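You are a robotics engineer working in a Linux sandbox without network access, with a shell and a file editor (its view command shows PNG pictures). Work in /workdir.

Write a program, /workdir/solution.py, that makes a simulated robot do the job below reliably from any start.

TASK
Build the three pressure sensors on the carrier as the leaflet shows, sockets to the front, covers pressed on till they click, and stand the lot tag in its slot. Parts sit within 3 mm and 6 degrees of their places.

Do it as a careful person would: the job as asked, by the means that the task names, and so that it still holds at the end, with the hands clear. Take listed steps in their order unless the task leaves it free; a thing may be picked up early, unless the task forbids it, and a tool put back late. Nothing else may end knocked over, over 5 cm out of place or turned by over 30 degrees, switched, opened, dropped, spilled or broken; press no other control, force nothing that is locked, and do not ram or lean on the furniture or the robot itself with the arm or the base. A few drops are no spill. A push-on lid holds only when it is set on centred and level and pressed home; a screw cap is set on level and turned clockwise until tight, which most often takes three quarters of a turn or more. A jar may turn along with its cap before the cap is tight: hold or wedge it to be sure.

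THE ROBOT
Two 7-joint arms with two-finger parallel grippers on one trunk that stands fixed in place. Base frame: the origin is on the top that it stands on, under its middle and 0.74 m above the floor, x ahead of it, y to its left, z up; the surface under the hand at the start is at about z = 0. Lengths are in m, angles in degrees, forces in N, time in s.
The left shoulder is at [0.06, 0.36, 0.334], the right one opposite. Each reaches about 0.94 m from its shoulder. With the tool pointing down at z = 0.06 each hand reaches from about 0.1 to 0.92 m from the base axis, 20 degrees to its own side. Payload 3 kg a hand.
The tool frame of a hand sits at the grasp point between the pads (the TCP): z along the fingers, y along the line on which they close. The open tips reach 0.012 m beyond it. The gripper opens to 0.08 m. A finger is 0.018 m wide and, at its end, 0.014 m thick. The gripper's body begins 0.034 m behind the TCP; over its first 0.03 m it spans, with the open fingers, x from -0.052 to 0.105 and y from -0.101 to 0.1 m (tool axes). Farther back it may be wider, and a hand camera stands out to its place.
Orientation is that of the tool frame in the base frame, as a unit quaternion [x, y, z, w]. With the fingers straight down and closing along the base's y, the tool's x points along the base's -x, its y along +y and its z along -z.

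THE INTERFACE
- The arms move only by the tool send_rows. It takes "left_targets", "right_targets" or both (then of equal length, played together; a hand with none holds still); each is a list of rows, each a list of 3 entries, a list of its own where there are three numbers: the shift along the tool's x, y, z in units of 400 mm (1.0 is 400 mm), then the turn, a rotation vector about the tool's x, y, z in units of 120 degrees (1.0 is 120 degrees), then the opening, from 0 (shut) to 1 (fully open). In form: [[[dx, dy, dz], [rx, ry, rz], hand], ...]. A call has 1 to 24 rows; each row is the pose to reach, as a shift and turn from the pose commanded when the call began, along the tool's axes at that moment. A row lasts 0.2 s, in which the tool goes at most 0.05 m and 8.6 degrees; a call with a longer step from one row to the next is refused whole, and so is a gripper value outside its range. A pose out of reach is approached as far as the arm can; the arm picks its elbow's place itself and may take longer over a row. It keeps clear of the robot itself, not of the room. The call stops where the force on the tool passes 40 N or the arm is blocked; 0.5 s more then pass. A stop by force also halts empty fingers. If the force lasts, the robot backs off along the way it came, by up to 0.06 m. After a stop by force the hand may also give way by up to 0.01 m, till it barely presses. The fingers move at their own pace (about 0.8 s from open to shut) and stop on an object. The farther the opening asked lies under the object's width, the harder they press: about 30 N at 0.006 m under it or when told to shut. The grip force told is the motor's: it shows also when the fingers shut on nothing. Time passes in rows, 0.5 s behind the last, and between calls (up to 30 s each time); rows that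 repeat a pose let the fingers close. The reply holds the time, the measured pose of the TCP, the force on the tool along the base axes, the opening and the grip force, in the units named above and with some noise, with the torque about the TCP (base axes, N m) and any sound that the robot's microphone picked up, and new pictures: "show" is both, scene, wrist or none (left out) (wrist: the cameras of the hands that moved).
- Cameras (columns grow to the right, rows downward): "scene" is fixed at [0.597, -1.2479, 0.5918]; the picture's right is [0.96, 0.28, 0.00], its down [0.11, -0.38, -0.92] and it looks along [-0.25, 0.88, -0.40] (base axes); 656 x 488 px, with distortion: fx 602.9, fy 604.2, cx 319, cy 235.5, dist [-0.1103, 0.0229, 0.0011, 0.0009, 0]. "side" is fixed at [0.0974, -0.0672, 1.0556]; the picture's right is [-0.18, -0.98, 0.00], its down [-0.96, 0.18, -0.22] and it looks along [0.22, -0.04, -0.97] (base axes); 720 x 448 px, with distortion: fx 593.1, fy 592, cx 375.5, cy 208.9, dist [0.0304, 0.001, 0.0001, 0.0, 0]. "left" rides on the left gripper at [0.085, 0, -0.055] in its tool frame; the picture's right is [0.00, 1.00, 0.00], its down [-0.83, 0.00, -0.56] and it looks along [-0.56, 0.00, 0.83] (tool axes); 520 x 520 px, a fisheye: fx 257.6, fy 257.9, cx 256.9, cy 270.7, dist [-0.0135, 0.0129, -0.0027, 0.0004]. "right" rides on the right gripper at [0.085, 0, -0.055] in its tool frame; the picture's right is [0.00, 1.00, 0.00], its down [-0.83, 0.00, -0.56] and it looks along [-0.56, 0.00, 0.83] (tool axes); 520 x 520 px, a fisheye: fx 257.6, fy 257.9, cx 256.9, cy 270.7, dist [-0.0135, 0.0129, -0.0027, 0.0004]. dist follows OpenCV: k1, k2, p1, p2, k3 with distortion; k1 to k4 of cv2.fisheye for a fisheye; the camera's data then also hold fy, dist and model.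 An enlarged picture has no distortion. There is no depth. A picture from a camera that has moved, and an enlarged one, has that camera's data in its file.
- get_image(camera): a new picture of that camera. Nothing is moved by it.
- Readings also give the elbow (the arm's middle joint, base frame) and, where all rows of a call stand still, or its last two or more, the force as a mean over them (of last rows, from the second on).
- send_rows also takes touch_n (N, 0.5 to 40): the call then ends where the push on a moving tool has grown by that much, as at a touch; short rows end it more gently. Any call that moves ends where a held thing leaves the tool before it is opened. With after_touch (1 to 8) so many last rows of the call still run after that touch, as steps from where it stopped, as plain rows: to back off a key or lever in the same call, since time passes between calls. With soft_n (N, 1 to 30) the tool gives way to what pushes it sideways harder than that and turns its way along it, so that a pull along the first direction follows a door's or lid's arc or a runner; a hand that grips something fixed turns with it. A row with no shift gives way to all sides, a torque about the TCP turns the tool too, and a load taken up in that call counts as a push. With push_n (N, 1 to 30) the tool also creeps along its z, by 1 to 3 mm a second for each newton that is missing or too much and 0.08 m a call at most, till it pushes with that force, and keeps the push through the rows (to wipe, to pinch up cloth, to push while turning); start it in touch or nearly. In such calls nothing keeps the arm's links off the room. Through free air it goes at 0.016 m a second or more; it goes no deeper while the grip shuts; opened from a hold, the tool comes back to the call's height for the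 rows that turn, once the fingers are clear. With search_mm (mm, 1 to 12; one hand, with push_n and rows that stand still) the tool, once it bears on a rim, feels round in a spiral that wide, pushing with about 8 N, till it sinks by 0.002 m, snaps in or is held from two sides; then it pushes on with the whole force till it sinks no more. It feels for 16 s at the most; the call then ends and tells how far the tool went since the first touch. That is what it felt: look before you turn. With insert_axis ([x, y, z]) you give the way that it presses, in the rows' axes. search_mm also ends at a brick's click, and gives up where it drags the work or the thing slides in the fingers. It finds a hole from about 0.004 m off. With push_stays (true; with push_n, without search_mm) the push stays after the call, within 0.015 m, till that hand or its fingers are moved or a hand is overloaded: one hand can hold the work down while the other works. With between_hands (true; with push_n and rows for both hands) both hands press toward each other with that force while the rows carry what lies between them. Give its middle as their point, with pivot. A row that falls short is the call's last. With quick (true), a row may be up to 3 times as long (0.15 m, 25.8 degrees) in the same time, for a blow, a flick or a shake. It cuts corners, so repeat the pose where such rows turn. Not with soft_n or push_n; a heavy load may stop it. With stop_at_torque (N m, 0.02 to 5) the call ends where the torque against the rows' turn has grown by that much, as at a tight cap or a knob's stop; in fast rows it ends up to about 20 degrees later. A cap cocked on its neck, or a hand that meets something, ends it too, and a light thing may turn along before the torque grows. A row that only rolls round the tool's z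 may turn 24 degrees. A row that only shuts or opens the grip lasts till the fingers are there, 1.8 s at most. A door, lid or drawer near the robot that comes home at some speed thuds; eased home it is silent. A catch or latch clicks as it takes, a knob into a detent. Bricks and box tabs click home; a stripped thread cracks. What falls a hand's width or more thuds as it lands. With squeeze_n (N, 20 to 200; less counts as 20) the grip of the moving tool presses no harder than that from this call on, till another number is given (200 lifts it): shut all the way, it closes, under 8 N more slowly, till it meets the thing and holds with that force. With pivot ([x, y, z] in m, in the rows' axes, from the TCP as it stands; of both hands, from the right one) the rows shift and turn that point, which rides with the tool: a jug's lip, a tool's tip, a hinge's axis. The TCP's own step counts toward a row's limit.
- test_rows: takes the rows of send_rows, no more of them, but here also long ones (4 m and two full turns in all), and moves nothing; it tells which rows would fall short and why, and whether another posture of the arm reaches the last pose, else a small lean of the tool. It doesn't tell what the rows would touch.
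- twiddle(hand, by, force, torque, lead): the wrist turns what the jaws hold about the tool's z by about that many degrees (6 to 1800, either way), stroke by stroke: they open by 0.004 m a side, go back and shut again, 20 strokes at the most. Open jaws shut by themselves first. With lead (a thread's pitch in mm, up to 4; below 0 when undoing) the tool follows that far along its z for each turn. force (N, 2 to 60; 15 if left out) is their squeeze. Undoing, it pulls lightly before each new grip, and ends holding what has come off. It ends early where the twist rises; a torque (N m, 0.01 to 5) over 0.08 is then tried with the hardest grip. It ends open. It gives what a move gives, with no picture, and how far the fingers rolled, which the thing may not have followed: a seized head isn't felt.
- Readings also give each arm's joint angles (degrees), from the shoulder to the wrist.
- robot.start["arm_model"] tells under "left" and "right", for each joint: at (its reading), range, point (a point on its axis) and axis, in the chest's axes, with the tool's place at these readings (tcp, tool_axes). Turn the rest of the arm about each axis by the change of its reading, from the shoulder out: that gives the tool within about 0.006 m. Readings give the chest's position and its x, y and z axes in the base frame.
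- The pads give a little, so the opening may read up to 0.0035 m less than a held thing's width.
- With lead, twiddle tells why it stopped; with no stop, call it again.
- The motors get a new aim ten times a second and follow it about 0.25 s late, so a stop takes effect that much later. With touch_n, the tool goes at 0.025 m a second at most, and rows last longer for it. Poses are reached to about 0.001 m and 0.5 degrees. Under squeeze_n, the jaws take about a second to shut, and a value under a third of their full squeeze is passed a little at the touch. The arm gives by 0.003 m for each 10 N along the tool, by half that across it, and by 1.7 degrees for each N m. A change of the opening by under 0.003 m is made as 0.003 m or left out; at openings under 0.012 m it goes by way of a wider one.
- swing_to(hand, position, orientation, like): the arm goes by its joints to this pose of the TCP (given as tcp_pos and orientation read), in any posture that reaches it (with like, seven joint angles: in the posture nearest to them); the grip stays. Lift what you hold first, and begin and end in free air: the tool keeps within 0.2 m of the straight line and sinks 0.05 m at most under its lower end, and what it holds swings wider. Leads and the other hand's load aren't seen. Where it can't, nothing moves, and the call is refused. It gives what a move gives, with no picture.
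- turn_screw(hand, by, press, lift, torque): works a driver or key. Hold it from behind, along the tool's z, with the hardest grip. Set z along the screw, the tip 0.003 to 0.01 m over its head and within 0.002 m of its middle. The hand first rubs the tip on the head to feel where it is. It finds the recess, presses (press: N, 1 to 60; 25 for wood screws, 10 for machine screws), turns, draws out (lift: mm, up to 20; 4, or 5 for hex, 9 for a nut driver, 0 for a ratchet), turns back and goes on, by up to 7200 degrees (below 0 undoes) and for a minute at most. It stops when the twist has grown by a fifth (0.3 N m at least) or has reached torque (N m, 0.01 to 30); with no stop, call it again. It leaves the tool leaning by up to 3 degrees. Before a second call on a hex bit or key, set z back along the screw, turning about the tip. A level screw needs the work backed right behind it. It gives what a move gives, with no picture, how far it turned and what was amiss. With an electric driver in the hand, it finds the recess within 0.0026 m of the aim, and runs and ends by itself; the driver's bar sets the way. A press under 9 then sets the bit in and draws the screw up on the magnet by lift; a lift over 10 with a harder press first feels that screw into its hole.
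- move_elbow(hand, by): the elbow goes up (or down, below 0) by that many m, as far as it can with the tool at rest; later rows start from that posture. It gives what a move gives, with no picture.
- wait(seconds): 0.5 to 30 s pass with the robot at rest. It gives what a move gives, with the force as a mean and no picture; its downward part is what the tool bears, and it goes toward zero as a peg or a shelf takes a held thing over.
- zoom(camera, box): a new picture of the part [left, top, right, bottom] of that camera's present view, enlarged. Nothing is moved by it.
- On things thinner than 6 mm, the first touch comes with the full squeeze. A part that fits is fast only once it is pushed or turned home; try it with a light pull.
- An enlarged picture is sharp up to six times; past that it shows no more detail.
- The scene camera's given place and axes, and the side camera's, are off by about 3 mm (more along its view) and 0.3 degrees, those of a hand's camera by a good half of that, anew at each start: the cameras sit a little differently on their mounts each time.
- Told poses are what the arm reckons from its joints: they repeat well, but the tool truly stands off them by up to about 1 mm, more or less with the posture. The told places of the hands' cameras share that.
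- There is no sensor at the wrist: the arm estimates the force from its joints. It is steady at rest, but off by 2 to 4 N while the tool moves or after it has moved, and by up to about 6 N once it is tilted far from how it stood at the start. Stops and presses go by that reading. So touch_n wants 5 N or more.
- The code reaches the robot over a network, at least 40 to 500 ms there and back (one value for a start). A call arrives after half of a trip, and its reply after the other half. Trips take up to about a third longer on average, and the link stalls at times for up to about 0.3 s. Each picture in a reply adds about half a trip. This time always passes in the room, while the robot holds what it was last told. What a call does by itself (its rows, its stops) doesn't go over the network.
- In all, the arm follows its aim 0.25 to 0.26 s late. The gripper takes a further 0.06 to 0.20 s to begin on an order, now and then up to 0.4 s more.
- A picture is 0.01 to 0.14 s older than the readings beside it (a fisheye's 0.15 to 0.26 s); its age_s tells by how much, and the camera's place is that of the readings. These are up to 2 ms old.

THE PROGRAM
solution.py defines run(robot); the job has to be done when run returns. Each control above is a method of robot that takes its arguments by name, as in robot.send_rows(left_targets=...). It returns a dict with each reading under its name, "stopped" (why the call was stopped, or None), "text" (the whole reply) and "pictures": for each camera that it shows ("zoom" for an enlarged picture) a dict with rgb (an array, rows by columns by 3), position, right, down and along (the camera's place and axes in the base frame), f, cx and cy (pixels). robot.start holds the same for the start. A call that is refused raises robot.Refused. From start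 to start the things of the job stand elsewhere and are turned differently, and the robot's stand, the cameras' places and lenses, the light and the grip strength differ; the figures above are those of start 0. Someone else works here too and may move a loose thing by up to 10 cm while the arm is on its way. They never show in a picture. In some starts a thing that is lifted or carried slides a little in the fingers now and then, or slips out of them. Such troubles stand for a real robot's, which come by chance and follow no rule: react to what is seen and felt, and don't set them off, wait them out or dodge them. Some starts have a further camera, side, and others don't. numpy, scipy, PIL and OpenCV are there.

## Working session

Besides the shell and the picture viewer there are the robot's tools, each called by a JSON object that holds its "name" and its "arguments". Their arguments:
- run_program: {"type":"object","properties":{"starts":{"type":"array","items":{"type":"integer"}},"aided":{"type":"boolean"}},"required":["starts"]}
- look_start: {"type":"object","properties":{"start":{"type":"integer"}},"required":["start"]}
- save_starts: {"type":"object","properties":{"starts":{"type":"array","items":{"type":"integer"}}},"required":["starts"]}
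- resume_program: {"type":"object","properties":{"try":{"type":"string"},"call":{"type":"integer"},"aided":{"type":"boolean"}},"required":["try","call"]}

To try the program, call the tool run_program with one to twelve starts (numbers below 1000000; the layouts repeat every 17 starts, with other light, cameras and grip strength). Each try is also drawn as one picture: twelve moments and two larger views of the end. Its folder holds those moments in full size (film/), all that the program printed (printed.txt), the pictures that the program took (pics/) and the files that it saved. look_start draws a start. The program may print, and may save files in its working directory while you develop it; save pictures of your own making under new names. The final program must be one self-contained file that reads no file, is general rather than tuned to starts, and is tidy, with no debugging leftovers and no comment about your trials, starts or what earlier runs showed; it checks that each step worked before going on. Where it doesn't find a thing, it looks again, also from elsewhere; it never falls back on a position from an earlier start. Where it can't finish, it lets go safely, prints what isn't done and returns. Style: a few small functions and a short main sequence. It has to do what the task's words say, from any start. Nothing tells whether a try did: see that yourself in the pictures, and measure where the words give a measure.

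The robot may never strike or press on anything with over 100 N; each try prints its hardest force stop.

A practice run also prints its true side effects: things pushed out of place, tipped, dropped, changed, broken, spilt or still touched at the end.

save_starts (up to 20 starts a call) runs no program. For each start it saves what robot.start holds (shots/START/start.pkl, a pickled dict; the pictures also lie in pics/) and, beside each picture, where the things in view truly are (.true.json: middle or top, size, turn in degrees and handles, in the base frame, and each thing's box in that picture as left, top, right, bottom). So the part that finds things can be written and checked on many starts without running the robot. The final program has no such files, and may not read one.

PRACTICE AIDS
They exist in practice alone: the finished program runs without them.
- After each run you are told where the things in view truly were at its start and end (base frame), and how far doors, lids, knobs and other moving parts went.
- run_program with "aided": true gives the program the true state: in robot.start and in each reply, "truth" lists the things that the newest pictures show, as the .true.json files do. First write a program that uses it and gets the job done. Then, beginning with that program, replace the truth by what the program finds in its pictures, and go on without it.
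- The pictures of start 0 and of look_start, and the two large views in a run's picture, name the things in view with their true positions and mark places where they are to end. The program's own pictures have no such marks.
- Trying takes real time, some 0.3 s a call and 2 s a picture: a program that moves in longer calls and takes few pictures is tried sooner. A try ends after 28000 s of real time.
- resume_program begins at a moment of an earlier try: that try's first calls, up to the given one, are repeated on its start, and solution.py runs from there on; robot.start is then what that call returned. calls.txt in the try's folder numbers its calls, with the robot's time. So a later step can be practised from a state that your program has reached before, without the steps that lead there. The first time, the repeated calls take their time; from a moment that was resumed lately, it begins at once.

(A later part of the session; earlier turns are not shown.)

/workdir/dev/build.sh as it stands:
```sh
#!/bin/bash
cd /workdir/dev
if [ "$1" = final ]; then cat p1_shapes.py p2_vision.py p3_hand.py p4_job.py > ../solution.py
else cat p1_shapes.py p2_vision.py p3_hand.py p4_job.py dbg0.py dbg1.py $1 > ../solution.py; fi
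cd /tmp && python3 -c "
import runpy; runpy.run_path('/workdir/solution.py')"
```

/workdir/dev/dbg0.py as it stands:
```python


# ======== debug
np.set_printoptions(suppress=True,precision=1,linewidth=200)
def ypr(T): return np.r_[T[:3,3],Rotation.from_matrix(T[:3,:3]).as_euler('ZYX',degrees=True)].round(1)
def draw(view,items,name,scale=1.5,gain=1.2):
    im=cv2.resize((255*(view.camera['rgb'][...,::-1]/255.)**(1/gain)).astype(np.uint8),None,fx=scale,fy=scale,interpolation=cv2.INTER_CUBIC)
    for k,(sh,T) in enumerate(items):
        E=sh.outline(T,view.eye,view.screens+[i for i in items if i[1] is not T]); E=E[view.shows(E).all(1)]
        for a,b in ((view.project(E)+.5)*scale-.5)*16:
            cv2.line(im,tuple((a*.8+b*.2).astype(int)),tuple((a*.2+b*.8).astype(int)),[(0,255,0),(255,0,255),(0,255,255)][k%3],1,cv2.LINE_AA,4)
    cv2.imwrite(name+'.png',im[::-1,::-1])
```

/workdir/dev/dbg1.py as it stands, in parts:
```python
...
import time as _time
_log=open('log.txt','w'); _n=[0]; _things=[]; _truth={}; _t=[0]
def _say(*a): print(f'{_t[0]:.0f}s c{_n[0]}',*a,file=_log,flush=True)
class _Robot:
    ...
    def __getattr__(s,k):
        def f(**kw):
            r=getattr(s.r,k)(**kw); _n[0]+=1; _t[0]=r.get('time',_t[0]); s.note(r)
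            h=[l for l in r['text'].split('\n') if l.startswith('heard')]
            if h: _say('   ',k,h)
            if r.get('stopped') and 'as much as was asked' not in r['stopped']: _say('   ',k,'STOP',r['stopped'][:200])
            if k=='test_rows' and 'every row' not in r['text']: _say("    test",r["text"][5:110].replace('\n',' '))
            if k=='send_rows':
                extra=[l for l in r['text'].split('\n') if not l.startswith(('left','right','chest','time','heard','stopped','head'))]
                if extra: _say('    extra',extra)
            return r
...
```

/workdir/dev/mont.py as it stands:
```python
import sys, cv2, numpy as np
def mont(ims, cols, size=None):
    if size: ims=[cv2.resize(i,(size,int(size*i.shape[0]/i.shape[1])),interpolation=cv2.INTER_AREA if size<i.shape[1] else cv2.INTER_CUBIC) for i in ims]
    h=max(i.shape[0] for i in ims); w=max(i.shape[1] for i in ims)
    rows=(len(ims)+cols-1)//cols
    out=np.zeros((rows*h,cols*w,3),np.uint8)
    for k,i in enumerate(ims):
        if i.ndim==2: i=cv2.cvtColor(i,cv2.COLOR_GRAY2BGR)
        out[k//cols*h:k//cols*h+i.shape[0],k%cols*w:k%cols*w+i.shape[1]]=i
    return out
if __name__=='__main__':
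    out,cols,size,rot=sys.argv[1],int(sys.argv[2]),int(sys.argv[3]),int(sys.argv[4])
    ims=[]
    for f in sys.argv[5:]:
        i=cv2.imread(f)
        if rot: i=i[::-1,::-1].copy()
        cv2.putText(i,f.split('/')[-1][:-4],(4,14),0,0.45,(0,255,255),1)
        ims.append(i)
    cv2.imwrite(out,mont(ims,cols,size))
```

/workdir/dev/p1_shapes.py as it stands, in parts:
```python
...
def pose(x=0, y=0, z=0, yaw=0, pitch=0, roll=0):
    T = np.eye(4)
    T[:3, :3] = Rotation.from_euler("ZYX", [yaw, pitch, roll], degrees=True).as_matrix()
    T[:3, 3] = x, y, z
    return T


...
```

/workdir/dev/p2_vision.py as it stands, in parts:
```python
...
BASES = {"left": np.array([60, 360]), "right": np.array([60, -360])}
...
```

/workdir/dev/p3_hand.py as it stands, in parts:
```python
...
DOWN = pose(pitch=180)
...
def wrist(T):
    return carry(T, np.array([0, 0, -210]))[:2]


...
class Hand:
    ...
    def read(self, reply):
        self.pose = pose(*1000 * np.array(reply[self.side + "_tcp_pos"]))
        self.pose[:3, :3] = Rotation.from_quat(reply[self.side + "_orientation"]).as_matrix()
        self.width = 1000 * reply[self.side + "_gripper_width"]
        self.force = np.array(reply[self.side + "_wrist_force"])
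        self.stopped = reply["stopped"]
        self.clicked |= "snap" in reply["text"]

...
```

{"name": "run_program", "arguments": {"starts": [2,3,4,6], "aided": true}}

```text
start 2: the program ran to its end; ended at 161 s after 97 calls; force stops 0; side effects: none; picture: runs/021_start2/film.png
truly, at the start (base frame, m): lot tag middle [0.341, -0.326, 0.027], turned -89.0 degrees; white sensor housing middle [0.211, 0.295, 0.014], turned -100.0 degrees; pressure cell middle [0.192, -0.258, 0.01], turned -89.0 degrees; red sensor board middle [0.275, -0.401, 0.02], turned -89.0 degrees; black sensor housing middle [0.212, 0.382, 0.014], turned -115.0 degrees; pressure cell middle [0.193, -0.328, 0.01], turned -89.0 degrees; green sensor board middle [0.273, -0.253, 0.02], turned -89.0 degrees; blue sensor housing middle [0.201, 0.206, 0.014], turned -116.0 degrees; pressure cell middle [0.194, -0.398, 0.01], turned -89.0 degrees; yellow sensor board middle [0.274, -0.327, 0.02], turned -89.0 degrees; white sensor cover middle [0.516, 0.383, 0.005], turned -94.0 degrees; black sensor cover middle [0.407, 0.154, 0.005], turned -82.0 degrees; blue sensor cover middle [0.4, 0.257, 0.005], turned -115.0 degrees; leaflet middle [0.588, 0.029, 0.133], turned -88.0 degrees; sensor parts holder middle [0.251, -0.327, 0.008], turned -89.0 degrees
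truly, at the end (base frame, m): lot tag middle [0.341, -0.326, 0.027], turned -89.0 degrees; white sensor housing middle [0.278, 0.085, 0.022], turned -90.0 degrees; pressure cell middle [0.192, -0.258, 0.01], turned -89.0 degrees; red sensor board middle [0.275, -0.401, 0.02], turned -89.0 degrees; black sensor housing middle [0.278, -0.005, 0.022], turned -90.0 degrees; pressure cell middle [0.193, -0.328, 0.01], turned -89.0 degrees; green sensor board middle [0.273, -0.253, 0.02], turned -89.0 degrees; blue sensor housing middle [0.278, -0.095, 0.022], turned -90.0 degrees; pressure cell middle [0.194, -0.398, 0.01], turned -89.0 degrees; yellow sensor board middle [0.274, -0.327, 0.02], turned -89.0 degrees; white sensor cover middle [0.516, 0.383, 0.005], turned -94.0 degrees; black sensor cover middle [0.407, 0.154, 0.005], turned -82.0 degrees; blue sensor cover middle [0.4, 0.257, 0.005], turned -115.0 degrees; leaflet middle [0.588, 0.029, 0.133], turned -88.0 degrees; sensor parts holder middle [0.251, -0.327, 0.008], turned -89.0 degrees
blue housing: the hand met something on its way down
stopped in row 11 (left hand): the arm was blocked (upper arm on something outside); the commanded pose is now the measured one
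Not done: cell of the white housing, cell of the black housing, cell of the blue housing, red board, green board, yellow board, white cover, black cover, blue cover, lot tag

start 3: the program ran to its end; ended at 312 s after 198 calls; force stops 0; side effects: none; picture: runs/021_start3/film.png
truly, at the start (base frame, m): lot tag middle [0.386, -0.313, 0.027], turned -72.0 degrees; white sensor housing middle [0.173, 0.252, 0.014], turned -90.0 degrees; pressure cell middle [0.223, -0.293, 0.01], turned -72.0 degrees; red sensor board middle [0.345, -0.404, 0.02], turned -72.0 degrees; black sensor housing middle [0.26, 0.402, 0.014], turned -115.0 degrees; pressure cell middle [0.245, -0.36, 0.01], turned -72.0 degrees; green sensor board middle [0.299, -0.264, 0.02], turned -72.0 degrees; blue sensor housing middle [0.297, 0.223, 0.014], turned -81.0 degrees; pressure cell middle [0.267, -0.426, 0.01], turned -72.0 degrees; yellow sensor board middle [0.322, -0.334, 0.02], turned -72.0 degrees; white sensor cover middle [0.468, 0.39, 0.005], turned -93.0 degrees; black sensor cover middle [0.403, 0.184, 0.005], turned -90.0 degrees; blue sensor cover middle [0.483, 0.287, 0.005], turned -98.0 degrees; leaflet middle [0.558, 0.002, 0.133], turned -90.0 degrees; sensor parts holder middle [0.3, -0.341, 0.008], turned -72.0 degrees
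truly, at the end (base frame, m): lot tag middle [0.386, -0.313, 0.027], turned -72.0 degrees; white sensor housing middle [0.278, 0.085, 0.022], turned -90.0 degrees; pressure cell middle [0.223, -0.293, 0.01], turned -72.0 degrees; red sensor board middle [0.345, -0.404, 0.02], turned -72.0 degrees; black sensor housing middle [0.278, -0.005, 0.022], turned -90.0 degrees; pressure cell middle [0.284, 0.086, 0.016], turned -73.0 degrees; green sensor board middle [0.299, -0.264, 0.02], turned -72.0 degrees; blue sensor housing middle [0.278, -0.095, 0.022], turned -90.0 degrees; pressure cell middle [0.267, -0.426, 0.01], turned -72.0 degrees; yellow sensor board middle [0.322, -0.334, 0.02], turned -72.0 degrees; white sensor cover middle [0.468, 0.39, 0.005], turned -93.0 degrees; black sensor cover middle [0.403, 0.184, 0.005], turned -90.0 degrees; blue sensor cover middle [0.483, 0.287, 0.005], turned -98.0 degrees; leaflet middle [0.558, 0.002, 0.133], turned -90.0 degrees; sensor parts holder middle [0.3, -0.341, 0.008], turned -72.0 degrees
black housing: the hand met something on its way down
cell of the white housing: it is not in its seat
cell of the white housing: the hand met something on its way down
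cell of the white housing: the hand met something on its way down
cell of the white housing: there is no way to grip it
cell of the white housing: there is no way to grip it
cell of the white housing: there is no way to grip it
the cell of the white housing could not be put in
Not done: cell of the white housing, cell of the black housing, cell of the blue housing, red board, green board, yellow board, white cover, black cover, blue cover, lot tag

start 4: the program ran to its end; ended at 705 s after 504 calls; force stops 0; side effects: none; picture: runs/021_start4/film.png
truly, at the start (base frame, m): lot tag middle [0.344, -0.337, 0.027], turned -86.0 degrees; white sensor housing middle [0.173, 0.226, 0.014], turned -94.0 degrees; pressure cell middle [0.192, -0.277, 0.01], turned -86.0 degrees; red sensor board middle [0.282, -0.415, 0.02], turned -86.0 degrees; black sensor housing middle [0.256, 0.395, 0.014], turned -124.0 degrees; pressure cell middle [0.197, -0.347, 0.01], turned -86.0 degrees; green sensor board middle [0.272, -0.267, 0.02], turned -86.0 degrees; blue sensor housing middle [0.139, 0.119, 0.014], turned -60.0 degrees; pressure cell middle [0.201, -0.416, 0.01], turned -86.0 degrees; yellow sensor board middle [0.277, -0.341, 0.02], turned -86.0 degrees; white sensor cover middle [0.509, 0.303, 0.005], turned -70.0 degrees; black sensor cover middle [0.419, 0.163, 0.005], turned -61.0 degrees; blue sensor cover middle [0.402, 0.327, 0.005], turned -58.0 degrees; leaflet middle [0.629, -0.037, 0.133], turned -93.0 degrees; sensor parts holder middle [0.254, -0.343, 0.008], turned -86.0 degrees
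truly, at the end (base frame, m): lot tag middle [0.277, -0.144, 0.018], turned 1.0 degrees; white sensor housing middle [0.278, 0.085, 0.022], turned -91.0 degrees; pressure cell middle [0.285, 0.085, 0.016], turned -116.0 degrees; red sensor board middle [0.285, 0.085, 0.028], turned -91.0 degrees; black sensor housing middle [0.278, -0.005, 0.022], turned -90.0 degrees; pressure cell middle [0.285, -0.005, 0.016], turned -105.0 degrees; green sensor board middle [0.285, -0.005, 0.028], turned -90.0 degrees; blue sensor housing middle [0.278, -0.095, 0.022], turned -90.0 degrees; pressure cell middle [0.285, -0.095, 0.016], turned -86.0 degrees; yellow sensor board middle [0.284, -0.095, 0.028], turned -90.0 degrees; white sensor cover middle [0.285, 0.085, 0.034], turned -91.0 degrees; black sensor cover middle [0.285, -0.005, 0.034], turned -90.0 degrees; blue sensor cover middle [0.285, -0.095, 0.034], turned -90.0 degrees; sensor parts holder middle [0.256, -0.342, 0.008], turned -87.0 degrees; leaflet middle [0.629, -0.037, 0.133], turned -93.0 degrees
black cover: it is not between the fingers
lot tag: the hand met something on its way down
lot tag: it is not between the fingers
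lot tag: it is not between the fingers
lot tag: it is not between the fingers
lot tag: it is not between the fingers
lot tag: it is not between the fingers
the lot tag could not be put in
Not done: lot tag

start 6: the program ran to its end; ended at 629 s after 468 calls; force stops 0; side effects: none; picture: runs/021_start6/film.png
truly, at the start (base frame, m): lot tag middle [0.347, -0.393, 0.027], turned -104.0 degrees; white sensor housing middle [0.25, 0.311, 0.014], turned -77.0 degrees; pressure cell middle [0.219, -0.29, 0.01], turned -104.0 degrees; red sensor board middle [0.264, -0.449, 0.02], turned -104.0 degrees; black sensor housing middle [0.206, 0.42, 0.014], turned -88.0 degrees; pressure cell middle [0.203, -0.358, 0.01], turned -104.0 degrees; green sensor board middle [0.299, -0.305, 0.02], turned -104.0 degrees; blue sensor housing middle [0.243, 0.207, 0.014], turned -101.0 degrees; pressure cell middle [0.186, -0.426, 0.01], turned -104.0 degrees; yellow sensor board middle [0.282, -0.377, 0.02], turned -104.0 degrees; white sensor cover middle [0.369, 0.439, 0.005], turned -105.0 degrees; black sensor cover middle [0.411, 0.168, 0.005], turned -116.0 degrees; blue sensor cover middle [0.479, 0.306, 0.005], turned -80.0 degrees; leaflet middle [0.574, -0.119, 0.133], turned -93.0 degrees; sensor parts holder middle [0.259, -0.371, 0.008], turned -104.0 degrees
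truly, at the end (base frame, m): lot tag middle [0.285, -0.154, 0.029], turned 0.0 degrees; white sensor housing middle [0.278, 0.085, 0.022], turned -90.0 degrees; pressure cell middle [0.285, 0.085, 0.016], turned -103.0 degrees; red sensor board middle [0.285, 0.085, 0.028], turned -90.0 degrees; black sensor housing middle [0.278, -0.005, 0.022], turned -90.0 degrees; pressure cell middle [0.285, -0.004, 0.016], turned -113.0 degrees; green sensor board middle [0.285, -0.005, 0.028], turned -90.0 degrees; blue sensor housing middle [0.278, -0.095, 0.022], turned -90.0 degrees; pressure cell middle [0.285, -0.095, 0.016], turned -105.0 degrees; yellow sensor board middle [0.286, -0.094, 0.028], turned -90.0 degrees; white sensor cover middle [0.285, 0.085, 0.034], turned -90.0 degrees; black sensor cover middle [0.285, -0.005, 0.034], turned -90.0 degrees; blue sensor cover middle [0.285, -0.095, 0.034], turned -90.0 degrees; sensor parts holder middle [0.26, -0.371, 0.008], turned -104.0 degrees
black housing: the hand met something on its way down
blue housing: it is not between the fingers
lot tag: the hand met something on its way down
```

```bash
cd /workdir; grep -v '    test ' runs/021_start2/log.txt | cut -c1-200 | sed -n '22,80p'; tail -5 runs/021_start2/calls.txt
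```

```text
15s c11  find lot tag [ 338.  -320.4    6.     0.4    0.     0. ] 0.32 | est-true [-3.   5.6  0. ] yaw 1.0 tilt 0
15s c11  find cell of the white housing [ 192.1 -259.     6.    -0.    -0.    -0. ] 0.73 | est-true [ 0.1 -1.   0.5] yaw 1.0 tilt 0
15s c11  find cell of the white housing [ 196.7 -324.9    6.     0.     0.    -0. ] 0.74 | est-true [3.7 3.1 0.5] yaw 1.0 tilt 0
15s c11  find cell of the black housing [ 192.1 -259.     6.    -0.    -0.    -0. ] 0.73 | est-true [ 0.1 -1.   0.5] yaw 1.0 tilt 0
15s c11  find cell of the black housing [ 195.4 -256.3    6.    -0.     0.    -0. ] 0.5 | est-true [3.4 1.7 0.5] yaw 1.0 tilt 0
15s c11  find cell of the blue housing [ 194.4 -398.4    6.     0.    -0.     0. ] 0.59 | est-true [ 0.4 -0.4  0.5] yaw 1.0 tilt 0
15s c11  find cell of the blue housing [ 291.3 -337.1    6.     0.    -0.    -0. ] 0.48 | est-true [98.3 -9.1  0.5] yaw 1.0 tilt 0
38s c18 cal left [ 0.7  0.7 -2.7] [286.   -5.1   0.   -0.    0.   -0.1]
53s c25 cal right [-0.1  1.5 -0.5] [285.   -3.6   0.   -0.    0.1  -0.1]
59s c28  grip white housing [21.   0.  24.7  0.  25.   0. ] tool [241.2 289.1  24.7  -9.8  25.    0. ] 68
64s c31  find white housing [219.4 293.8  -0.   -9.7   0.    0. ] 0.93 | est-true [ 1.5 -0.  -0. ] yaw -10.0 tilt 0
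71s c35  took white housing w 47.9 [ -8.6   0.  -30.6   0.2 -25.1   0.1]
75s c38  load [ -8.8   0.2 -30.8   0.5 -25.1  -0.1] 0.92 w 47.9 | est-true [ 1.1  0.1 -0.5] yaw 0.0 tilt 0
75s c38  host [286.4  -4.6   0.3  -0.3   0.1  -0.1] 0.78
81s c41  lower True [-0.3  0.3 -0.4 -0.1  0.  -0.1] F [-1.   0.   0.3] True
85s c45  host [286.8  -4.8  -0.4   0.    0.1  -0.1] 0.87
85s c45  SEATED white housing [ 0.3  0.3  0.4 -0.4 -0.1 -0.1] 0.96 | est-true [ 2.   0.6 -0.1] yaw 0.0 tilt 0
87s c47  grip black housing [21.   0.  24.7  0.  25.   0. ] tool [239.7 368.9  24.7 -25.3  25.    0. ] 68
94s c50  find black housing [219.4 379.5  -0.  -25.1  -0.    0. ] 0.9 | est-true [ 1.1  0.4 -0. ] yaw -25.0 tilt 0
101s c54  took black housing w 47.9 [ -8.4   0.  -30.7  -0.  -25.2  -0.3]
106s c57  load [ -8.2   0.4 -30.7   0.3 -25.2  -0.6] 0.98 w 47.9 | est-true [ 1.7  1.1 -0.2] yaw 0.0 tilt 0
106s c57  host [286.7  -4.7  -0.4   0.    0.1  -0.1] 0.8
112s c60  lower True [ 0.2 -0.   0.5  0.1  0.   0.2] F [-1.   0.5  1.6] True
116s c64  host [286.7  -4.7  -0.6   0.    0.1  -0.1] 0.82
116s c64  SEATED black housing [ 0.4 -0.5  0.2  0.  -0.  -0.1] 0.96 | est-true [ 2.1 -0.2 -0.4] yaw 0.0 tilt 0
118s c66  grip blue housing [21.   0.  23.9  0.  15.   0. ] tool [229.7 194.3  23.9 -25.5  15.    0. ] 68
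122s c69  find blue housing [209.  203.3  -0.1 -25.6  -0.    0. ] 0.87 | est-true [ 1.7  0.3 -0.1] yaw -26.0 tilt 0
126s c71   ! take the hand met something on its way down
126s c71  took blue housing w 67.8 None
131s c76  find blue housing [208.9 203.2  -0.  -25.5  -0.   -0. ] 0.83 | est-true [ 1.6  0.2 -0. ] yaw -26.0 tilt 0
133s c79  grip blue housing [21.   0.  24.7  0.  25.   0. ] tool [227.9 194.1  24.6 -25.5  25.   -0. ] 68
136s c82  find blue housing [209.  203.1  -0.1 -25.5   0.   -0. ] 0.78 | est-true [ 1.7  0.1 -0.1] yaw -26.0 tilt 0
143s c86  took blue housing w 47.9 [ -9.5   0.  -30.7   0.  -24.9   0.3]
147s c89  load [ -9.4   0.3 -31.1   0.4 -25.    0.1] 0.98 w 47.9 | est-true [ 1.7  0.6 -0.8] yaw 0.0 tilt 0
147s c89  host [286.5  -4.8  -0.7   0.    0.   -0.1] 0.79
153s c92  lower True [ 0.3  0.1  0.4  0.1  0.  -0.4] F [0.  1.2 1.6] True
157s c96  host [286.5  -4.6  -0.5   0.1   0.   -0.1] 0.78
157s c96  SEATED blue housing [ 0.4  0.2  0.1  0.1 -0.2  0. ] 0.89 | est-true [ 1.9  0.5 -0.3] yaw 0.0 tilt 0
161s c97     send_rows STOP stopped in row 11 (left hand): the arm was blocked (upper arm on something outside); the commanded pose is now the measured one
161s c97     extra ['the left upper arm leant on something, up to 55 N', 'hardest press of base, trunk or arm so far: 52 N', 'stops so far: 1']
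161s c97 cpu 16 wall 115
93 154.8 s send_rows
94 155.9 s send_rows
95 157.1 s wait
96 157.2 s zoom
97 160.6 s send_rows
```

View /workdir/runs/021_start2/film.png

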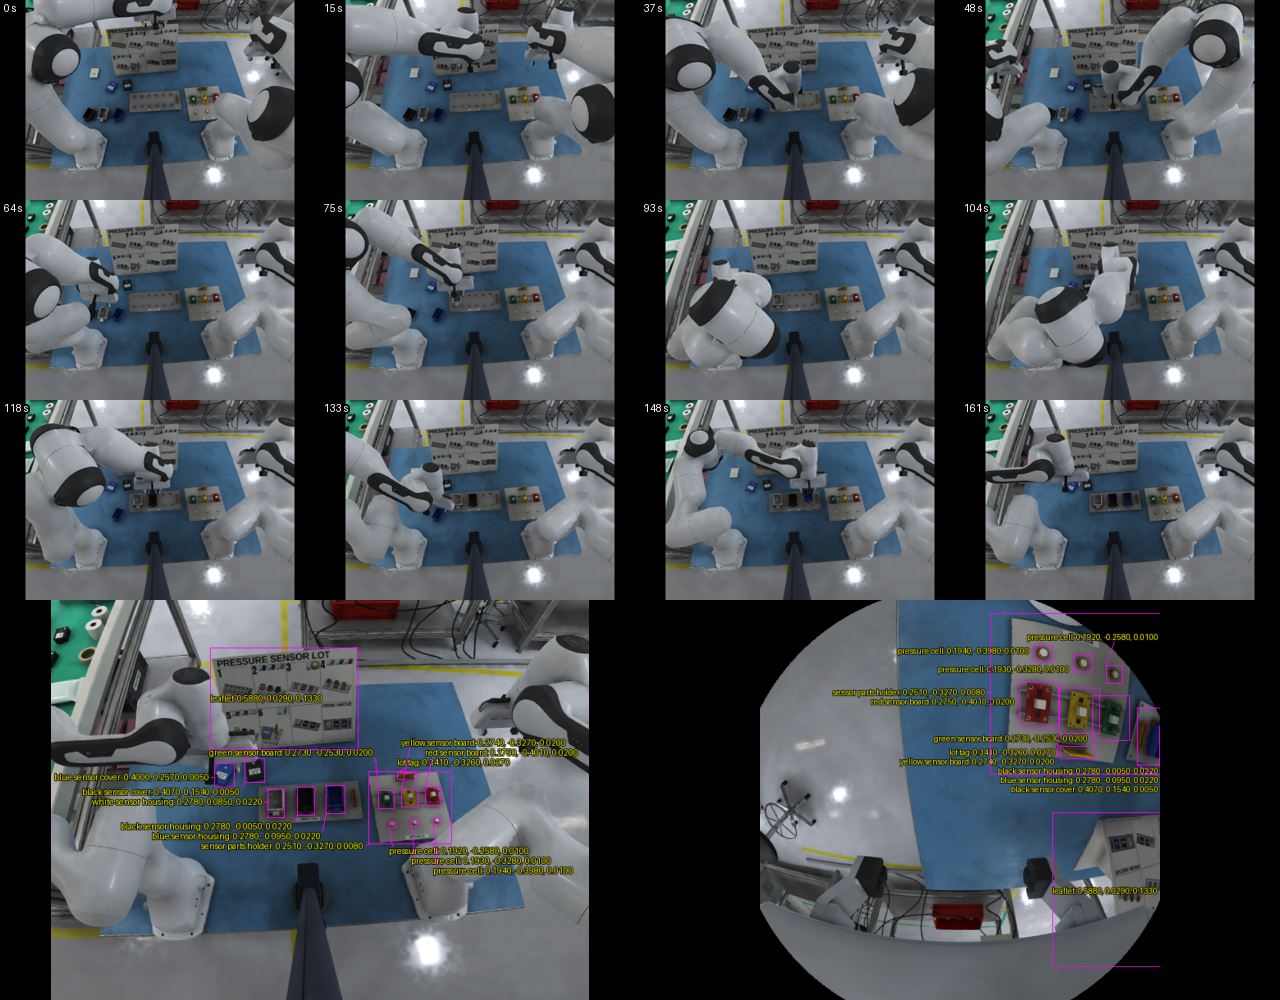

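```bash
cd /workdir; grep -v '    test ' runs/021_start3/log.txt | cut -c1-200 | sed -n '/cal right/,$p' | grep -v 'find black\|host' | head -60
```

```text
57s c25 cal right [-0.   0.2 -0.2] [285.6  -4.2   0.   -0.    0.1   0. ]
63s c28  grip white housing [21.   0.  24.7  0.  25.   0. ] tool [204.2 250.8  24.7  -0.2  25.    0. ] 68
69s c31  find white housing [181.2 252.3  -0.   -0.2   0.    0. ] 0.89 | est-true [ 1.2  0.3 -0. ] yaw 0.0 tilt 0
77s c35  took white housing w 48.0 [ -8.9   0.  -31.5  -0.3 -25.2  -0.1]
80s c38  load [ -8.6   0.4 -31.3  -0.4 -25.2  -0.1] 0.94 w 48.0 | est-true [1.6 0.6 0.1] yaw 0.0 tilt 0
88s c41  lower True [-0.  -0.3 -0.7  0.1 -0.2  0. ] F [ 0.9  1.1 -1. ] True
91s c45  SEATED white housing [ 0.3 -0.1  0.3 -0.2 -0.1 -0. ] 0.96 | est-true [1.9 0.2 0.1] yaw 0.0 tilt 0
94s c47  grip black housing [21.   0.  23.9  0.  15.   0. ] tool [289.  388.6  23.9 -25.2  15.    0. ] 68
102s c52   ! take the hand met something on its way down
102s c52  took black housing w 68.0 None
109s c60  grip black housing [21.   0.  24.7  0.  25.   0. ] tool [287.2 389.7  24.7 -25.5  25.    0. ] 68
120s c67  took black housing w 47.8 [ -8.6   0.  -31.7   0.1 -25.2  -0.3]
125s c70  load [ -8.7  -0.1 -31.8   0.2 -25.3  -0.4] 0.97 w 47.8 | est-true [ 1.   0.6 -0.4] yaw 0.0 tilt 0
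132s c73  lower True [-0.   0.3  0.1  0.2  0.1 -0.1] F [ 0.6 -0.4 -0.4] True
135s c77  SEATED black housing [ 0.4  0.2  0.2  0.1 -0.1  0. ] 0.96 | est-true [1.9 0.5 0. ] yaw 0.0 tilt 0
138s c79  grip blue housing [ 0.  0. 23.  0. -0.  0.] tool [307.2 222.7  23.    8.5   0.    0. ] 68
144s c82  find blue housing [305.5 224.   -0.    8.6   0.   -0. ] 0.85 | est-true [ 1.5 -0.1 -0. ] yaw 9.0 tilt 0
152s c86  took blue housing w 47.3 [  0.5   0.  -22.8   0.2   0.4  -0.1]
156s c89  load [  0.4   0.1 -22.5   0.2   0.4  -0.1] 0.98 w 47.3 | est-true [1.3 0.5 0.2] yaw 0.0 tilt 0
163s c92  lower True [-0.3  0.1  0.3 -0.2 -0.1  0.2] F [ 0.3 -0.3 -1.2] True
167s c96  SEATED blue housing [-0.2 -0.1  0.  -0.2 -0.1  0. ] 0.94 | est-true [1.2 0.3 0.1] yaw 0.0 tilt 0
174s c112  grip cell of the white housing [ 2.  0. 17.  0. 35.  0.] tool [ 250.7 -358.6   23.     0.    35.     0. ] 38
183s c115  find cell of the white housing [ 245.9 -358.6    6.    -0.    -0.     0. ] 0.88 | est-true [0.9 1.4 0.5] yaw 18.0 tilt 0
190s c119  took cell of the white housing w 16.3 [  8.1   0.  -14.8  -0.  -35.2  -0.3]
199s c124  lower True [ 0.1  0.3  0.3 -0.1 -0.1 -0. ] F [-0.9 -0.1  0.1] True
203s c128  grip cell of the white housing [ 0.   0.  16.2 90.  -0.   0. ] tool [ 356.  -483.7   16.5   89.9    0.    -0.1] 38
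209s c131  find cell of the white housing [ 356.2 -483.2   -0.    -0.1   -0.1   -0. ] 0.71 | est-true [1.2 0.8 0.5] yaw 17.0 tilt 0
217s c135  took cell of the white housing w 16.3 [ -0.1   0.  -16.1 -90.2  -0.    0.1]
223s c138  load [ -0.5  -0.2 -16.6 -90.2  -0.   -0.1] 0.81 w 16.3 | est-true [0.6 0.3 1.3] yaw 15.0 tilt 0
229s c141  lower False [-0.4  0.2  5.1 -0.   0.   0.1] F [0.7 0.1 0.9] True
232s c145  load [ -0.7  -0.6 -16.8 -90.2  -0.   -0.1] 0.79 w 16.3 | est-true [1.1 0.2 0.6] yaw 16.0 tilt 0
246s c149     send_rows STOP stopped in row 3 (right hand): it sank and bears again, or is held from two sides; the commanded pose is now the measured one
246s c149     extra ['the right tool went since the first touch: [-0.001, -0.0008, -0.0046]']
246s c149  lower True [-1.   0.1  0.7  0.3 -0.1 -0.4] F [-0.3 -0.6  0.2] True
250s c153  NOT SEATED cell of the white housing [ 0.2 -1.1 -0.  -0.   0.1  0.5] 0.32 | est-true [ 0.2 -0.7 -0.1] yaw 17.0 tilt 0
256s c158  find cell of the white housing [286.6  89.1   8.    0.2   0.    0.5] 0.7 | est-true [ 0.6  3.1 -3.5] yaw 17.0 tilt 0
258s c160  grip cell of the white housing [ 0.   0.  16.2 90.  -0.   0. ] tool [286.6  89.   24.2  80.2  -0.5   0.1] 25
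261s c163  find cell of the white housing [287.   89.4   8.   -9.8   0.1   0.5] 0.64 | est-true [ 1.   3.4 -3.5] yaw 17.0 tilt 0
266s c165   ! take the hand met something on its way down
266s c165  took cell of the white housing w 25.3 None
271s c170  find cell of the white housing [285.6  89.1   8.   -9.8   0.1   0.5] 0.62 | est-true [ 1.6  3.  -3.5] yaw 17.0 tilt 0
273s c172  grip cell of the white housing [ 0.   0.  16.2 90.  -0.   0. ] tool [285.6  88.9  24.2 100.2  -0.5  -0.1] 25
276s c175  find cell of the white housing [284.6  89.5   8.   10.2  -0.1   0.5] 0.69 | est-true [ 0.6  3.4 -3.5] yaw 17.0 tilt 0
280s c177   ! take the hand met something on its way down
280s c177  took cell of the white housing w 25.3 None
286s c182  find cell of the white housing [284.8  88.8   8.   10.2  -0.1   0.5] 0.72 | est-true [ 0.8  2.8 -3.5] yaw 17.0 tilt 0
288s c183   ! choose_grip there is no way to grip it
288s c183   ! take there is no way to grip it
288s c183  took cell of the white housing w 80.0 None
295s c188  find cell of the white housing [285.   88.8   8.   10.1  -0.1   0.5] 0.71 | est-true [ 1.   2.8 -3.5] yaw 17.0 tilt 0
297s c189   ! choose_grip there is no way to grip it
297s c189   ! take there is no way to grip it
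297s c189  took cell of the white housing w 80.0 None
304s c194  find cell of the white housing [285.   88.8   8.   10.1  -0.1   0.5] 0.69 | est-true [ 1.   2.8 -3.5] yaw 17.0 tilt 0
306s c195   ! choose_grip there is no way to grip it
306s c195   ! take there is no way to grip it
306s c195  took cell of the white housing w 80.0 None
311s c198 cpu 26 wall 202
```

```bash
cd /workdir; grep -v '    test ' runs/021_start4/log.txt | cut -c1-200 | sed -n '/grip cell/,$p' | grep -v ' host \| load ' | head -130
```

```text
145s c96  grip cell of the white housing [ 2.  0. 17.  0. 35.  0.] tool [ 197.3 -277.8   23.    30.    35.    -0. ] 38
152s c99  find cell of the white housing [ 192.3 -277.2    6.    30.    -0.    -0. ] 0.9 | est-true [ 0.3 -0.2  0.5] yaw 4.0 tilt 0
158s c103  took cell of the white housing w 15.8 [  8.2   0.  -15.   -0.1 -35.3  -0.1]
167s c108  lower True [ 0.3  0.2 -0.1 -0.1  0.2  0. ] F [-2.   1.4  0.9] True
171s c112  grip cell of the white housing [ 0.   0.  16.2 90.  -0.   0. ] tool [ 388.3 -211.8   16.1   89.9   -0.     0.2] 38
177s c115  find cell of the white housing [ 389.2 -212.3   -0.    -0.1    0.2    0. ] 0.75 | est-true [ 1.2 -0.3  0.5] yaw -26.0 tilt 0
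184s c119  took cell of the white housing w 15.8 [ -0.    0.  -18.5 -90.1  -0.2  -0.2]
193s c125  lower True [-0.1  0.8  1.  -0.4  0.3 -0.2] F [-0.7  0.3  1. ] True
197s c129  SEATED cell of the white housing [-0.3  0.8  0.  -0.   0.1 -0. ] 0.97 | est-true [ 1.   0.6 -0.2] yaw -26.0 tilt 0
198s c134  grip cell of the black housing [ 2.   0.  16.8  0.  45.   0. ] tool [ 202.1 -347.4   22.9   25.    45.    -0. ] 38
204s c137  find cell of the black housing [ 197.7 -346.1    6.    25.    -0.     0. ] 0.92 | est-true [ 0.7 -0.1  0.5] yaw 4.0 tilt 0
210s c141  took cell of the black housing w 16.1 [  9.8   0.  -14.1  -0.4 -44.9   0.1]
218s c146  lower True [ 0.4  0.2  0.   0.   0.  -0.1] F [-1.9  1.6  1. ] True
222s c150  grip cell of the black housing [ 0.   0.  16.2 90.  -0.   0. ] tool [ 404.4 -387.8   16.2   90.     0.1    0. ] 38
228s c153  find cell of the black housing [ 405.6 -388.5   -0.     0.1    0.    -0.1] 0.69 | est-true [ 1.6 -0.5  0.5] yaw -16.0 tilt 0
234s c157  took cell of the black housing w 16.1 [ -0.2   0.  -16.1 -90.4   0.1   0.2]
244s c163  lower True [-0.   0.5  0.9 -0.  -0.   0. ] F [1.4 0.9 0.4] True
247s c167  SEATED cell of the black housing [-0.2  0.9 -0.   0.  -0.3 -0.7] 0.73 | est-true [ 0.7  1.  -0.2] yaw -16.0 tilt 0
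248s c169  grip cell of the blue housing [ 0.   0.  16.2 90.  -0.   0. ] tool [ 650.5 -623.3   16.2   90.    -0.     0. ] 38
257s c173  find cell of the blue housing [ 201.1 -417.     6.     0.    -0.     0. ] 0.34 | est-true [-0.9 -1.   0.5] yaw 4.0 tilt 0
264s c176  find cell of the blue housing [ 202.8 -417.7    6.     0.    -0.    -0. ] 0.75 | est-true [ 0.8 -1.7  0.5] yaw 4.0 tilt 0
264s c177  grip cell of the blue housing [ 2.  0. 17.  0. 35.  0.] tool [ 204.8 -417.7   23.    -0.    35.    -0. ] 38
269s c180  find cell of the blue housing [ 202.4 -416.     6.    -0.    -0.    -0. ] 0.9 | est-true [ 0.4 -0.   0.5] yaw 4.0 tilt 0
276s c184  took cell of the blue housing w 15.8 [  8.    0.  -14.9  -0.1 -34.9   0.1]
284s c189  lower True [-0.5 -0.3  0.1  0.1  0.4 -0.2] F [-0.8  2.4 -1.7] True
287s c193  grip cell of the blue housing [ 0.   0.  16.2 90.  -0.   0. ] tool [ 323.6 -516.2   16.3   90.1    0.2    0.4] 38
293s c196  find cell of the blue housing [ 323.8 -516.1   -0.     0.1    0.4   -0.2] 0.73 | est-true [ 0.8 -0.1  0.5] yaw 4.0 tilt 0
299s c200  took cell of the blue housing w 15.8 [ -0.3   0.  -16.4 -89.9   0.   -0.1]
312s c206  lower True [-0.4 -0.1  0.9 -0.2  0.2 -0.2] F [-0.4  0.5  2. ] True
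315s c210  SEATED cell of the blue housing [ 0.1  0.8  0.   0.  -0.   0. ] 0.82 | est-true [ 0.6  0.6 -0.3] yaw 4.0 tilt 0
317s c212  grip red board [ 0.   0.  18.9  0.  20.   0. ] tool [ 285.8 -416.4   31.9    3.9   20.     0. ] 34
322s c215  find red board [ 283.5 -415.    13.     3.7    0.     0. ] 0.85 | est-true [ 0.5  0.  -0.1] yaw 4.0 tilt 0
328s c219  took red board w 12.9 [  6.6   0.  -17.2   0.  -20.1  -0.1]
336s c224  lower True [ 0.3  0.7  0.   0.2  0.2 -0. ] F [-2.2 -0.5 -0.3] True
340s c228  grip red board [ 0.   0.  16.5 90.  -0.   0. ] tool [ 324.4 -515.3   16.5   90.2    0.     0.2] 34
345s c231  find red board [ 324.2 -516.5    0.     0.3    0.2   -0.1] 0.82 | est-true [ 1.2 -0.5 -0.1] yaw 0.0 tilt 0
352s c235  took red board w 12.9 [ -0.5   0.  -16.8 -90.1  -0.1  -0.1]
364s c241  lower True [ 0.1  0.2  0.1 -0.3  0.  -0.1] F [-0.4  1.9  0.4] True
368s c245  SEATED red board [ 0.1 -0.1  0.3 -0.5 -0.  -0.3] 0.82 | est-true [0.3 0.5 0.4] yaw 0.0 tilt 0
369s c247  grip green board [ 0.   0.  18.9  0.  20.   0. ] tool [ 275.5 -269.    31.9    4.1   20.    -0. ] 34
373s c250  find green board [ 274.6 -267.1   13.     3.6   -0.     0. ] 0.83 | est-true [ 1.6 -0.1 -0.1] yaw 4.0 tilt 0
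380s c254  took green board w 12.9 [  6.8   0.  -17.7  -0.1 -20.2  -0. ]
388s c259  lower True [ 0.1  0.5 -0.2  0.1 -0.1  0.1] F [-1.5  0.7  0.3] True
393s c263  grip green board [ 0.   0.  16.5 90.  -0.   0. ] tool [ 420.1 -259.6   16.3   90.1   -0.1   -0.1] 34
398s c266  find green board [ 420.3 -259.7    0.     0.2   -0.2    0.1] 0.81 | est-true [ 1.3  0.3 -0.1] yaw 0.0 tilt 0
406s c270  took green board w 12.9 [  0.2   0.  -16.8 -89.9   0.3   0.2]
416s c276  lower True [ 0.5  0.6  0.4  0.  -0.   0.2] F [-0.6  1.4 -0.1] True
419s c280  SEATED green board [ 0.2  0.1  0.1  0.  -0.  -0.7] 0.88 | est-true [1.2 0.4 0.4] yaw 0.0 tilt 0
420s c282  grip yellow board [ 0.   0.  18.9  0.  20.   0. ] tool [ 276.4 -350.6   31.9    4.6   20.    -0. ] 34
425s c285  find yellow board [ 279.2 -340.9   13.     3.6    0.     0. ] 0.64 | est-true [ 1.2  0.1 -0.1] yaw 4.0 tilt 0
431s c289  took yellow board w 12.9 [  6.8   0.  -17.1   0.2 -20.1  -0.4]
440s c294  lower True [ 0.9  0.7  0.1  0.  -0.2 -0.1] F [ 0.   0.7 -1.5] True
445s c298  grip yellow board [ 0.   0.  16.5 90.  -0.   0. ] tool [ 420.8 -339.3   16.6   90.     0.1   -0.2] 34
451s c301  find yellow board [ 420.6 -339.2   -0.    -0.    -0.2   -0.1] 0.62 | est-true [ 0.5 -0.2 -0.2] yaw 0.0 tilt 0
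458s c305  took yellow board w 12.9 [  0.8   0.  -16.5 -90.    0.5   0.1]
469s c311  lower True [-0.   0.9  0.1 -0.2 -0.2  0.3] F [0.5 1.9 0.8] True
472s c315  SEATED yellow board [-0.7 -0.5  0.1 -0.2 -0.3 -0. ] 0.77 | est-true [1.  0.6 0.2] yaw 0.0 tilt 0
478s c318  grip white cover [ 0.  0. 14.  0. -0.  0.] tool [513.2 299.1  14.   20.1   0.    0. ] 74.6
483s c321  find white cover [509.9 302.3   0.   20.2   0.1   0. ] 0.77 | est-true [ 0.9 -0.7  0. ] yaw 20.0 tilt 0
490s c325  took white cover w 53.8 [ -0.1   0.  -14.1   0.   -0.1   0.1]
499s c331  lower True [-0.  -0.1  0.   0.3 -0.  -0.1] F [-1.6  0.2  3.3] True
502s c335  SEATED white cover [ 0.1 -0.  -0.5 -0.2  0.1 -0.1] 0.81 | est-true [ 1.  -0.9  0.9] yaw 0.0 tilt 0
512s c342     send_rows ['heard: snap']
514s c343  press True
515s c345  grip black cover [ 0.  0. 14.  0. -0.  0.] tool [419.9 156.5  14.   29.4   0.   -0. ] 74.6
518s c348  find black cover [419.4 161.4   0.1  29.3   0.   -0. ] 0.86 | est-true [ 0.4 -1.6  0.1] yaw 29.0 tilt 0
525s c352   ! take it is not between the fingers
525s c352  took black cover w 46.9 [ -0.3   0.  -14.2  -0.3  -0.3   0.1]
527s c354     send_rows STOP stopped in row 1 (left hand): the held thing left the tool; the commanded pose is now the measured one
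530s c357  find black cover [414.7 158.    0.1  29.1   0.   -0. ] 0.81 | est-true [ 0.7 -1.   0.1] yaw 29.0 tilt 0
531s c359  grip black cover [ 0.  0. 14.  0. -0.  0.] tool [414.8 158.   14.1  29.1   0.   -0. ] 74.6
534s c362  find black cover [414.6 158.    0.   29.1   0.1  -0. ] 0.88 | est-true [ 0.6 -1.   0. ] yaw 29.0 tilt 0
541s c366  took black cover w 53.6 [ -1.    0.  -14.1   0.1   0.3   0. ]
549s c372  lower True [ 0.1  0.1 -0.3 -0.1 -0.1 -0.1] F [-3.  -0.5  1.5] True
552s c376  SEATED black cover [-0.6 -0.2 -0.2  0.1  0.2 -0. ] 0.89 | est-true [ 0.8 -1.4  0.8] yaw 0.0 tilt 0
563s c383     send_rows ['heard: snap']
564s c384  press True
565s c386  grip blue cover [ 0.  0. 14.  0. -0.  0.] tool [401.1 328.1  14.   32.   -0.    0. ] 74.6
569s c389  find blue cover [402.1 325.9   0.   31.9  -0.    0. ] 0.81 | est-true [ 0.1 -1.1  0. ] yaw 32.0 tilt 0
576s c393  took blue cover w 53.8 [  0.1   0.  -14.6   0.1  -0.1  -0.1]
586s c399  lower True [ 0.1 -0.6  0.2  0.   0.1 -0.1] F [-1.2  0.   2.9] True
589s c403  SEATED blue cover [ 0.3 -0.1 -0.3 -0.2  0.2 -0.1] 0.91 | est-true [ 0.3 -1.6  0.8] yaw 0.0 tilt 0
601s c411     send_rows ['heard: snap']
602s c412  press True
608s c415  grip lot tag [ 0.  0. 38.  0. -0.  0.] tool [ 343.5 -342.1   44.     1.6    0.     0. ] 70
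613s c418  find lot tag [ 347.  -337.     6.     3.6   -0.    -0. ] 0.66 | est-true [2. 0. 0.] yaw 4.0 tilt 0
616s c420   ! take the hand met something on its way down
616s c420  took lot tag w 69.7 None
621s c425  find lot tag [ 346.9 -336.7    6.     3.3   -0.1   -0. ] 0.63 | est-true [ 1.9  0.3 -0. ] yaw 4.0 tilt 0
622s c429  grip lot tag [ 0.   0.  39.9  0.  15.   0. ] tool [ 346.8 -336.7   45.9    3.3   14.9   -0. ] 70
625s c432  find lot tag [ 346.3 -336.8    6.     3.7   -0.1   -0. ] 0.64 | est-true [ 1.2  0.2 -0. ] yaw 4.0 tilt 0
632s c436  took lot tag w 49.2 [ 10.3   0.  -38.5  -0.1 -14.9  -0. ]
639s c441     send_rows STOP stopped in row 1 (right hand): the held thing left the tool; the commanded pose is now the measured one
641s c444  find lot tag [ 279.4 -155.6    8.    91.    -0.    -0. ] 0.44 | est-true [  2.4 -11.6  11. ] yaw 91.0 tilt 113
643s c448  grip lot tag [ 0.   0.  39.9  0.  15.   0. ] tool [ 279.4 -155.6   47.9   91.    15.    -0. ] 70
646s c451  find lot tag [ 279.2 -153.4   -0.    91.5   -0.    -0. ] 0.51 | est-true [ 2.2 -9.4  3. ] yaw 91.0 tilt 113
652s c455   ! take it is not between the fingers
652s c455  took lot tag w 0.0 [ 10.4   0.  -38.3  -0.1 -15.   -0.2]
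657s c460  find lot tag [ 277.7 -153.2    0.    92.     0.     0. ] 0.46 | est-true [ 0.7 -9.2  3. ] yaw 91.0 tilt 113
658s c464  grip lot tag [ 0.   0.  39.9  0.  15.   0. ] tool [ 277.7 -153.2   39.9   92.    15.     0. ] 70
661s c467  find lot tag [ 280. -153.    0.   91.    0.   -0.] 0.49 | est-true [ 3. -9.  3.] yaw 91.0 tilt 113
670s c471   ! take it is not between the fingers
670s c471  took lot tag w 0.0 [ 11.5   0.  -38.3  -0.1 -15.3   0.2]
674s c476  find lot tag [ 279.5 -153.7    0.    90.9    0.    -0. ] 0.47 | est-true [ 2.5 -9.7  3. ] yaw 91.0 tilt 113
676s c480  grip lot tag [ 0.   0.  39.9  0.  15.   0. ] tool [ 279.5 -153.7   39.9   90.9   15.    -0. ] 70
678s c483  find lot tag [ 278.3 -155.1    4.2   91.4    0.    -0. ] 0.49 | est-true [  1.3 -11.1   7.2] yaw 91.0 tilt 113
685s c487   ! take it is not between the fingers
685s c487  took lot tag w 0.0 [ 10.7   0.  -38.2  -0.  -15.2  -0.1]
689s c492  find lot tag [ 278.5 -153.1    0.    91.1   -0.    -0. ] 0.53 | est-true [ 1.5 -9.1  3. ] yaw 91.0 tilt 113
691s c494  grip lot tag [ 0.  0. 38.  0. -0.  0.] tool [ 278.5 -153.1   38.    91.1   -0.    -0. ] 70
693s c497  find lot tag [ 277.3 -152.4    8.    91.3   -0.1   -0. ] 0.5 | est-true [ 0.3 -8.4 11. ] yaw 91.0 tilt 113
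701s c501   ! take it is not between the fingers
701s c501  took lot tag w 0.0 [ -0.2   0.  -37.6  -0.1  -0.1   0.2]
705s c504 cpu 23 wall 427
```

```bash
cd /workdir; python3 dev/mont.py v/a.png 3 520 0 runs/021_start3/d138_host.png runs/021_start3/d153_seat.png runs/021_start3/d163_find.png runs/021_start4/d439_host.png runs/021_start4/d444_find.png runs/021_start4/d451_find.png; python3 - <<'E'
s=open('/workdir/dev/dbg1.py').read()
s=s.replace("            if k=='send_rows':\n","""            if k in('send_rows','move_elbow'):
                side=kw.get('hand') or ('left' if 'left_targets' in kw else 'right')
                T=pose(*1000*np.array(r[side+'_tcp_pos'])); T[:3,:3]=Rotation.from_quat(r[side+'_orientation']).as_matrix()
                w=wrist(T)-BASES[side]; e=1000*np.array(r[side+'_elbow']); d=e[:2]-BASES[side]
                print(f'{_t[0]:.0f}s c{_n[0]}',k[:4],side[0],ypr(T@DOWN).round().astype(int),'wr',int(norm(w)),'elbow',e.astype(int),'side',int((w[0]*d[1]-w[1]*d[0])/norm(w)),np.round(r[side+'_joint angles']).astype(int),np.round(r[side+'_wrist_force']),'STOP' if r['stopped'] else '',file=_trace,flush=True)
            if k=='send_rows':
""")
s=s.replace("_log=open('log.txt','w');","_log=open('log.txt','w'); _trace=open('trace.txt','w');")
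open('/workdir/dev/dbg1.py','w').write(s)
E
dev/build.sh
```

```text
[ WARN:0@0.027] global loadsave.cpp:275 findDecoder imread_('runs/021_start4/d439_host.png'): can't open/read file: check file path/integrity
Traceback (most recent call last):
  File "/workdir/dev/mont.py", line 19, in <module>
    cv2.imwrite(out,mont(ims,cols,size))
                    ~~~~^^^^^^^^^^^^^^^
  File "/workdir/dev/mont.py", line 3, in mont
    if size: ims=[cv2.resize(i,(size,int(size*i.shape[0]/i.shape[1])),interpolation=cv2.INTER_AREA if size<i.shape[1] else cv2.INTER_CUBIC) for i in ims]
                                              ^^^^^^^
AttributeError: 'NoneType' object has no attribute 'shape'
```

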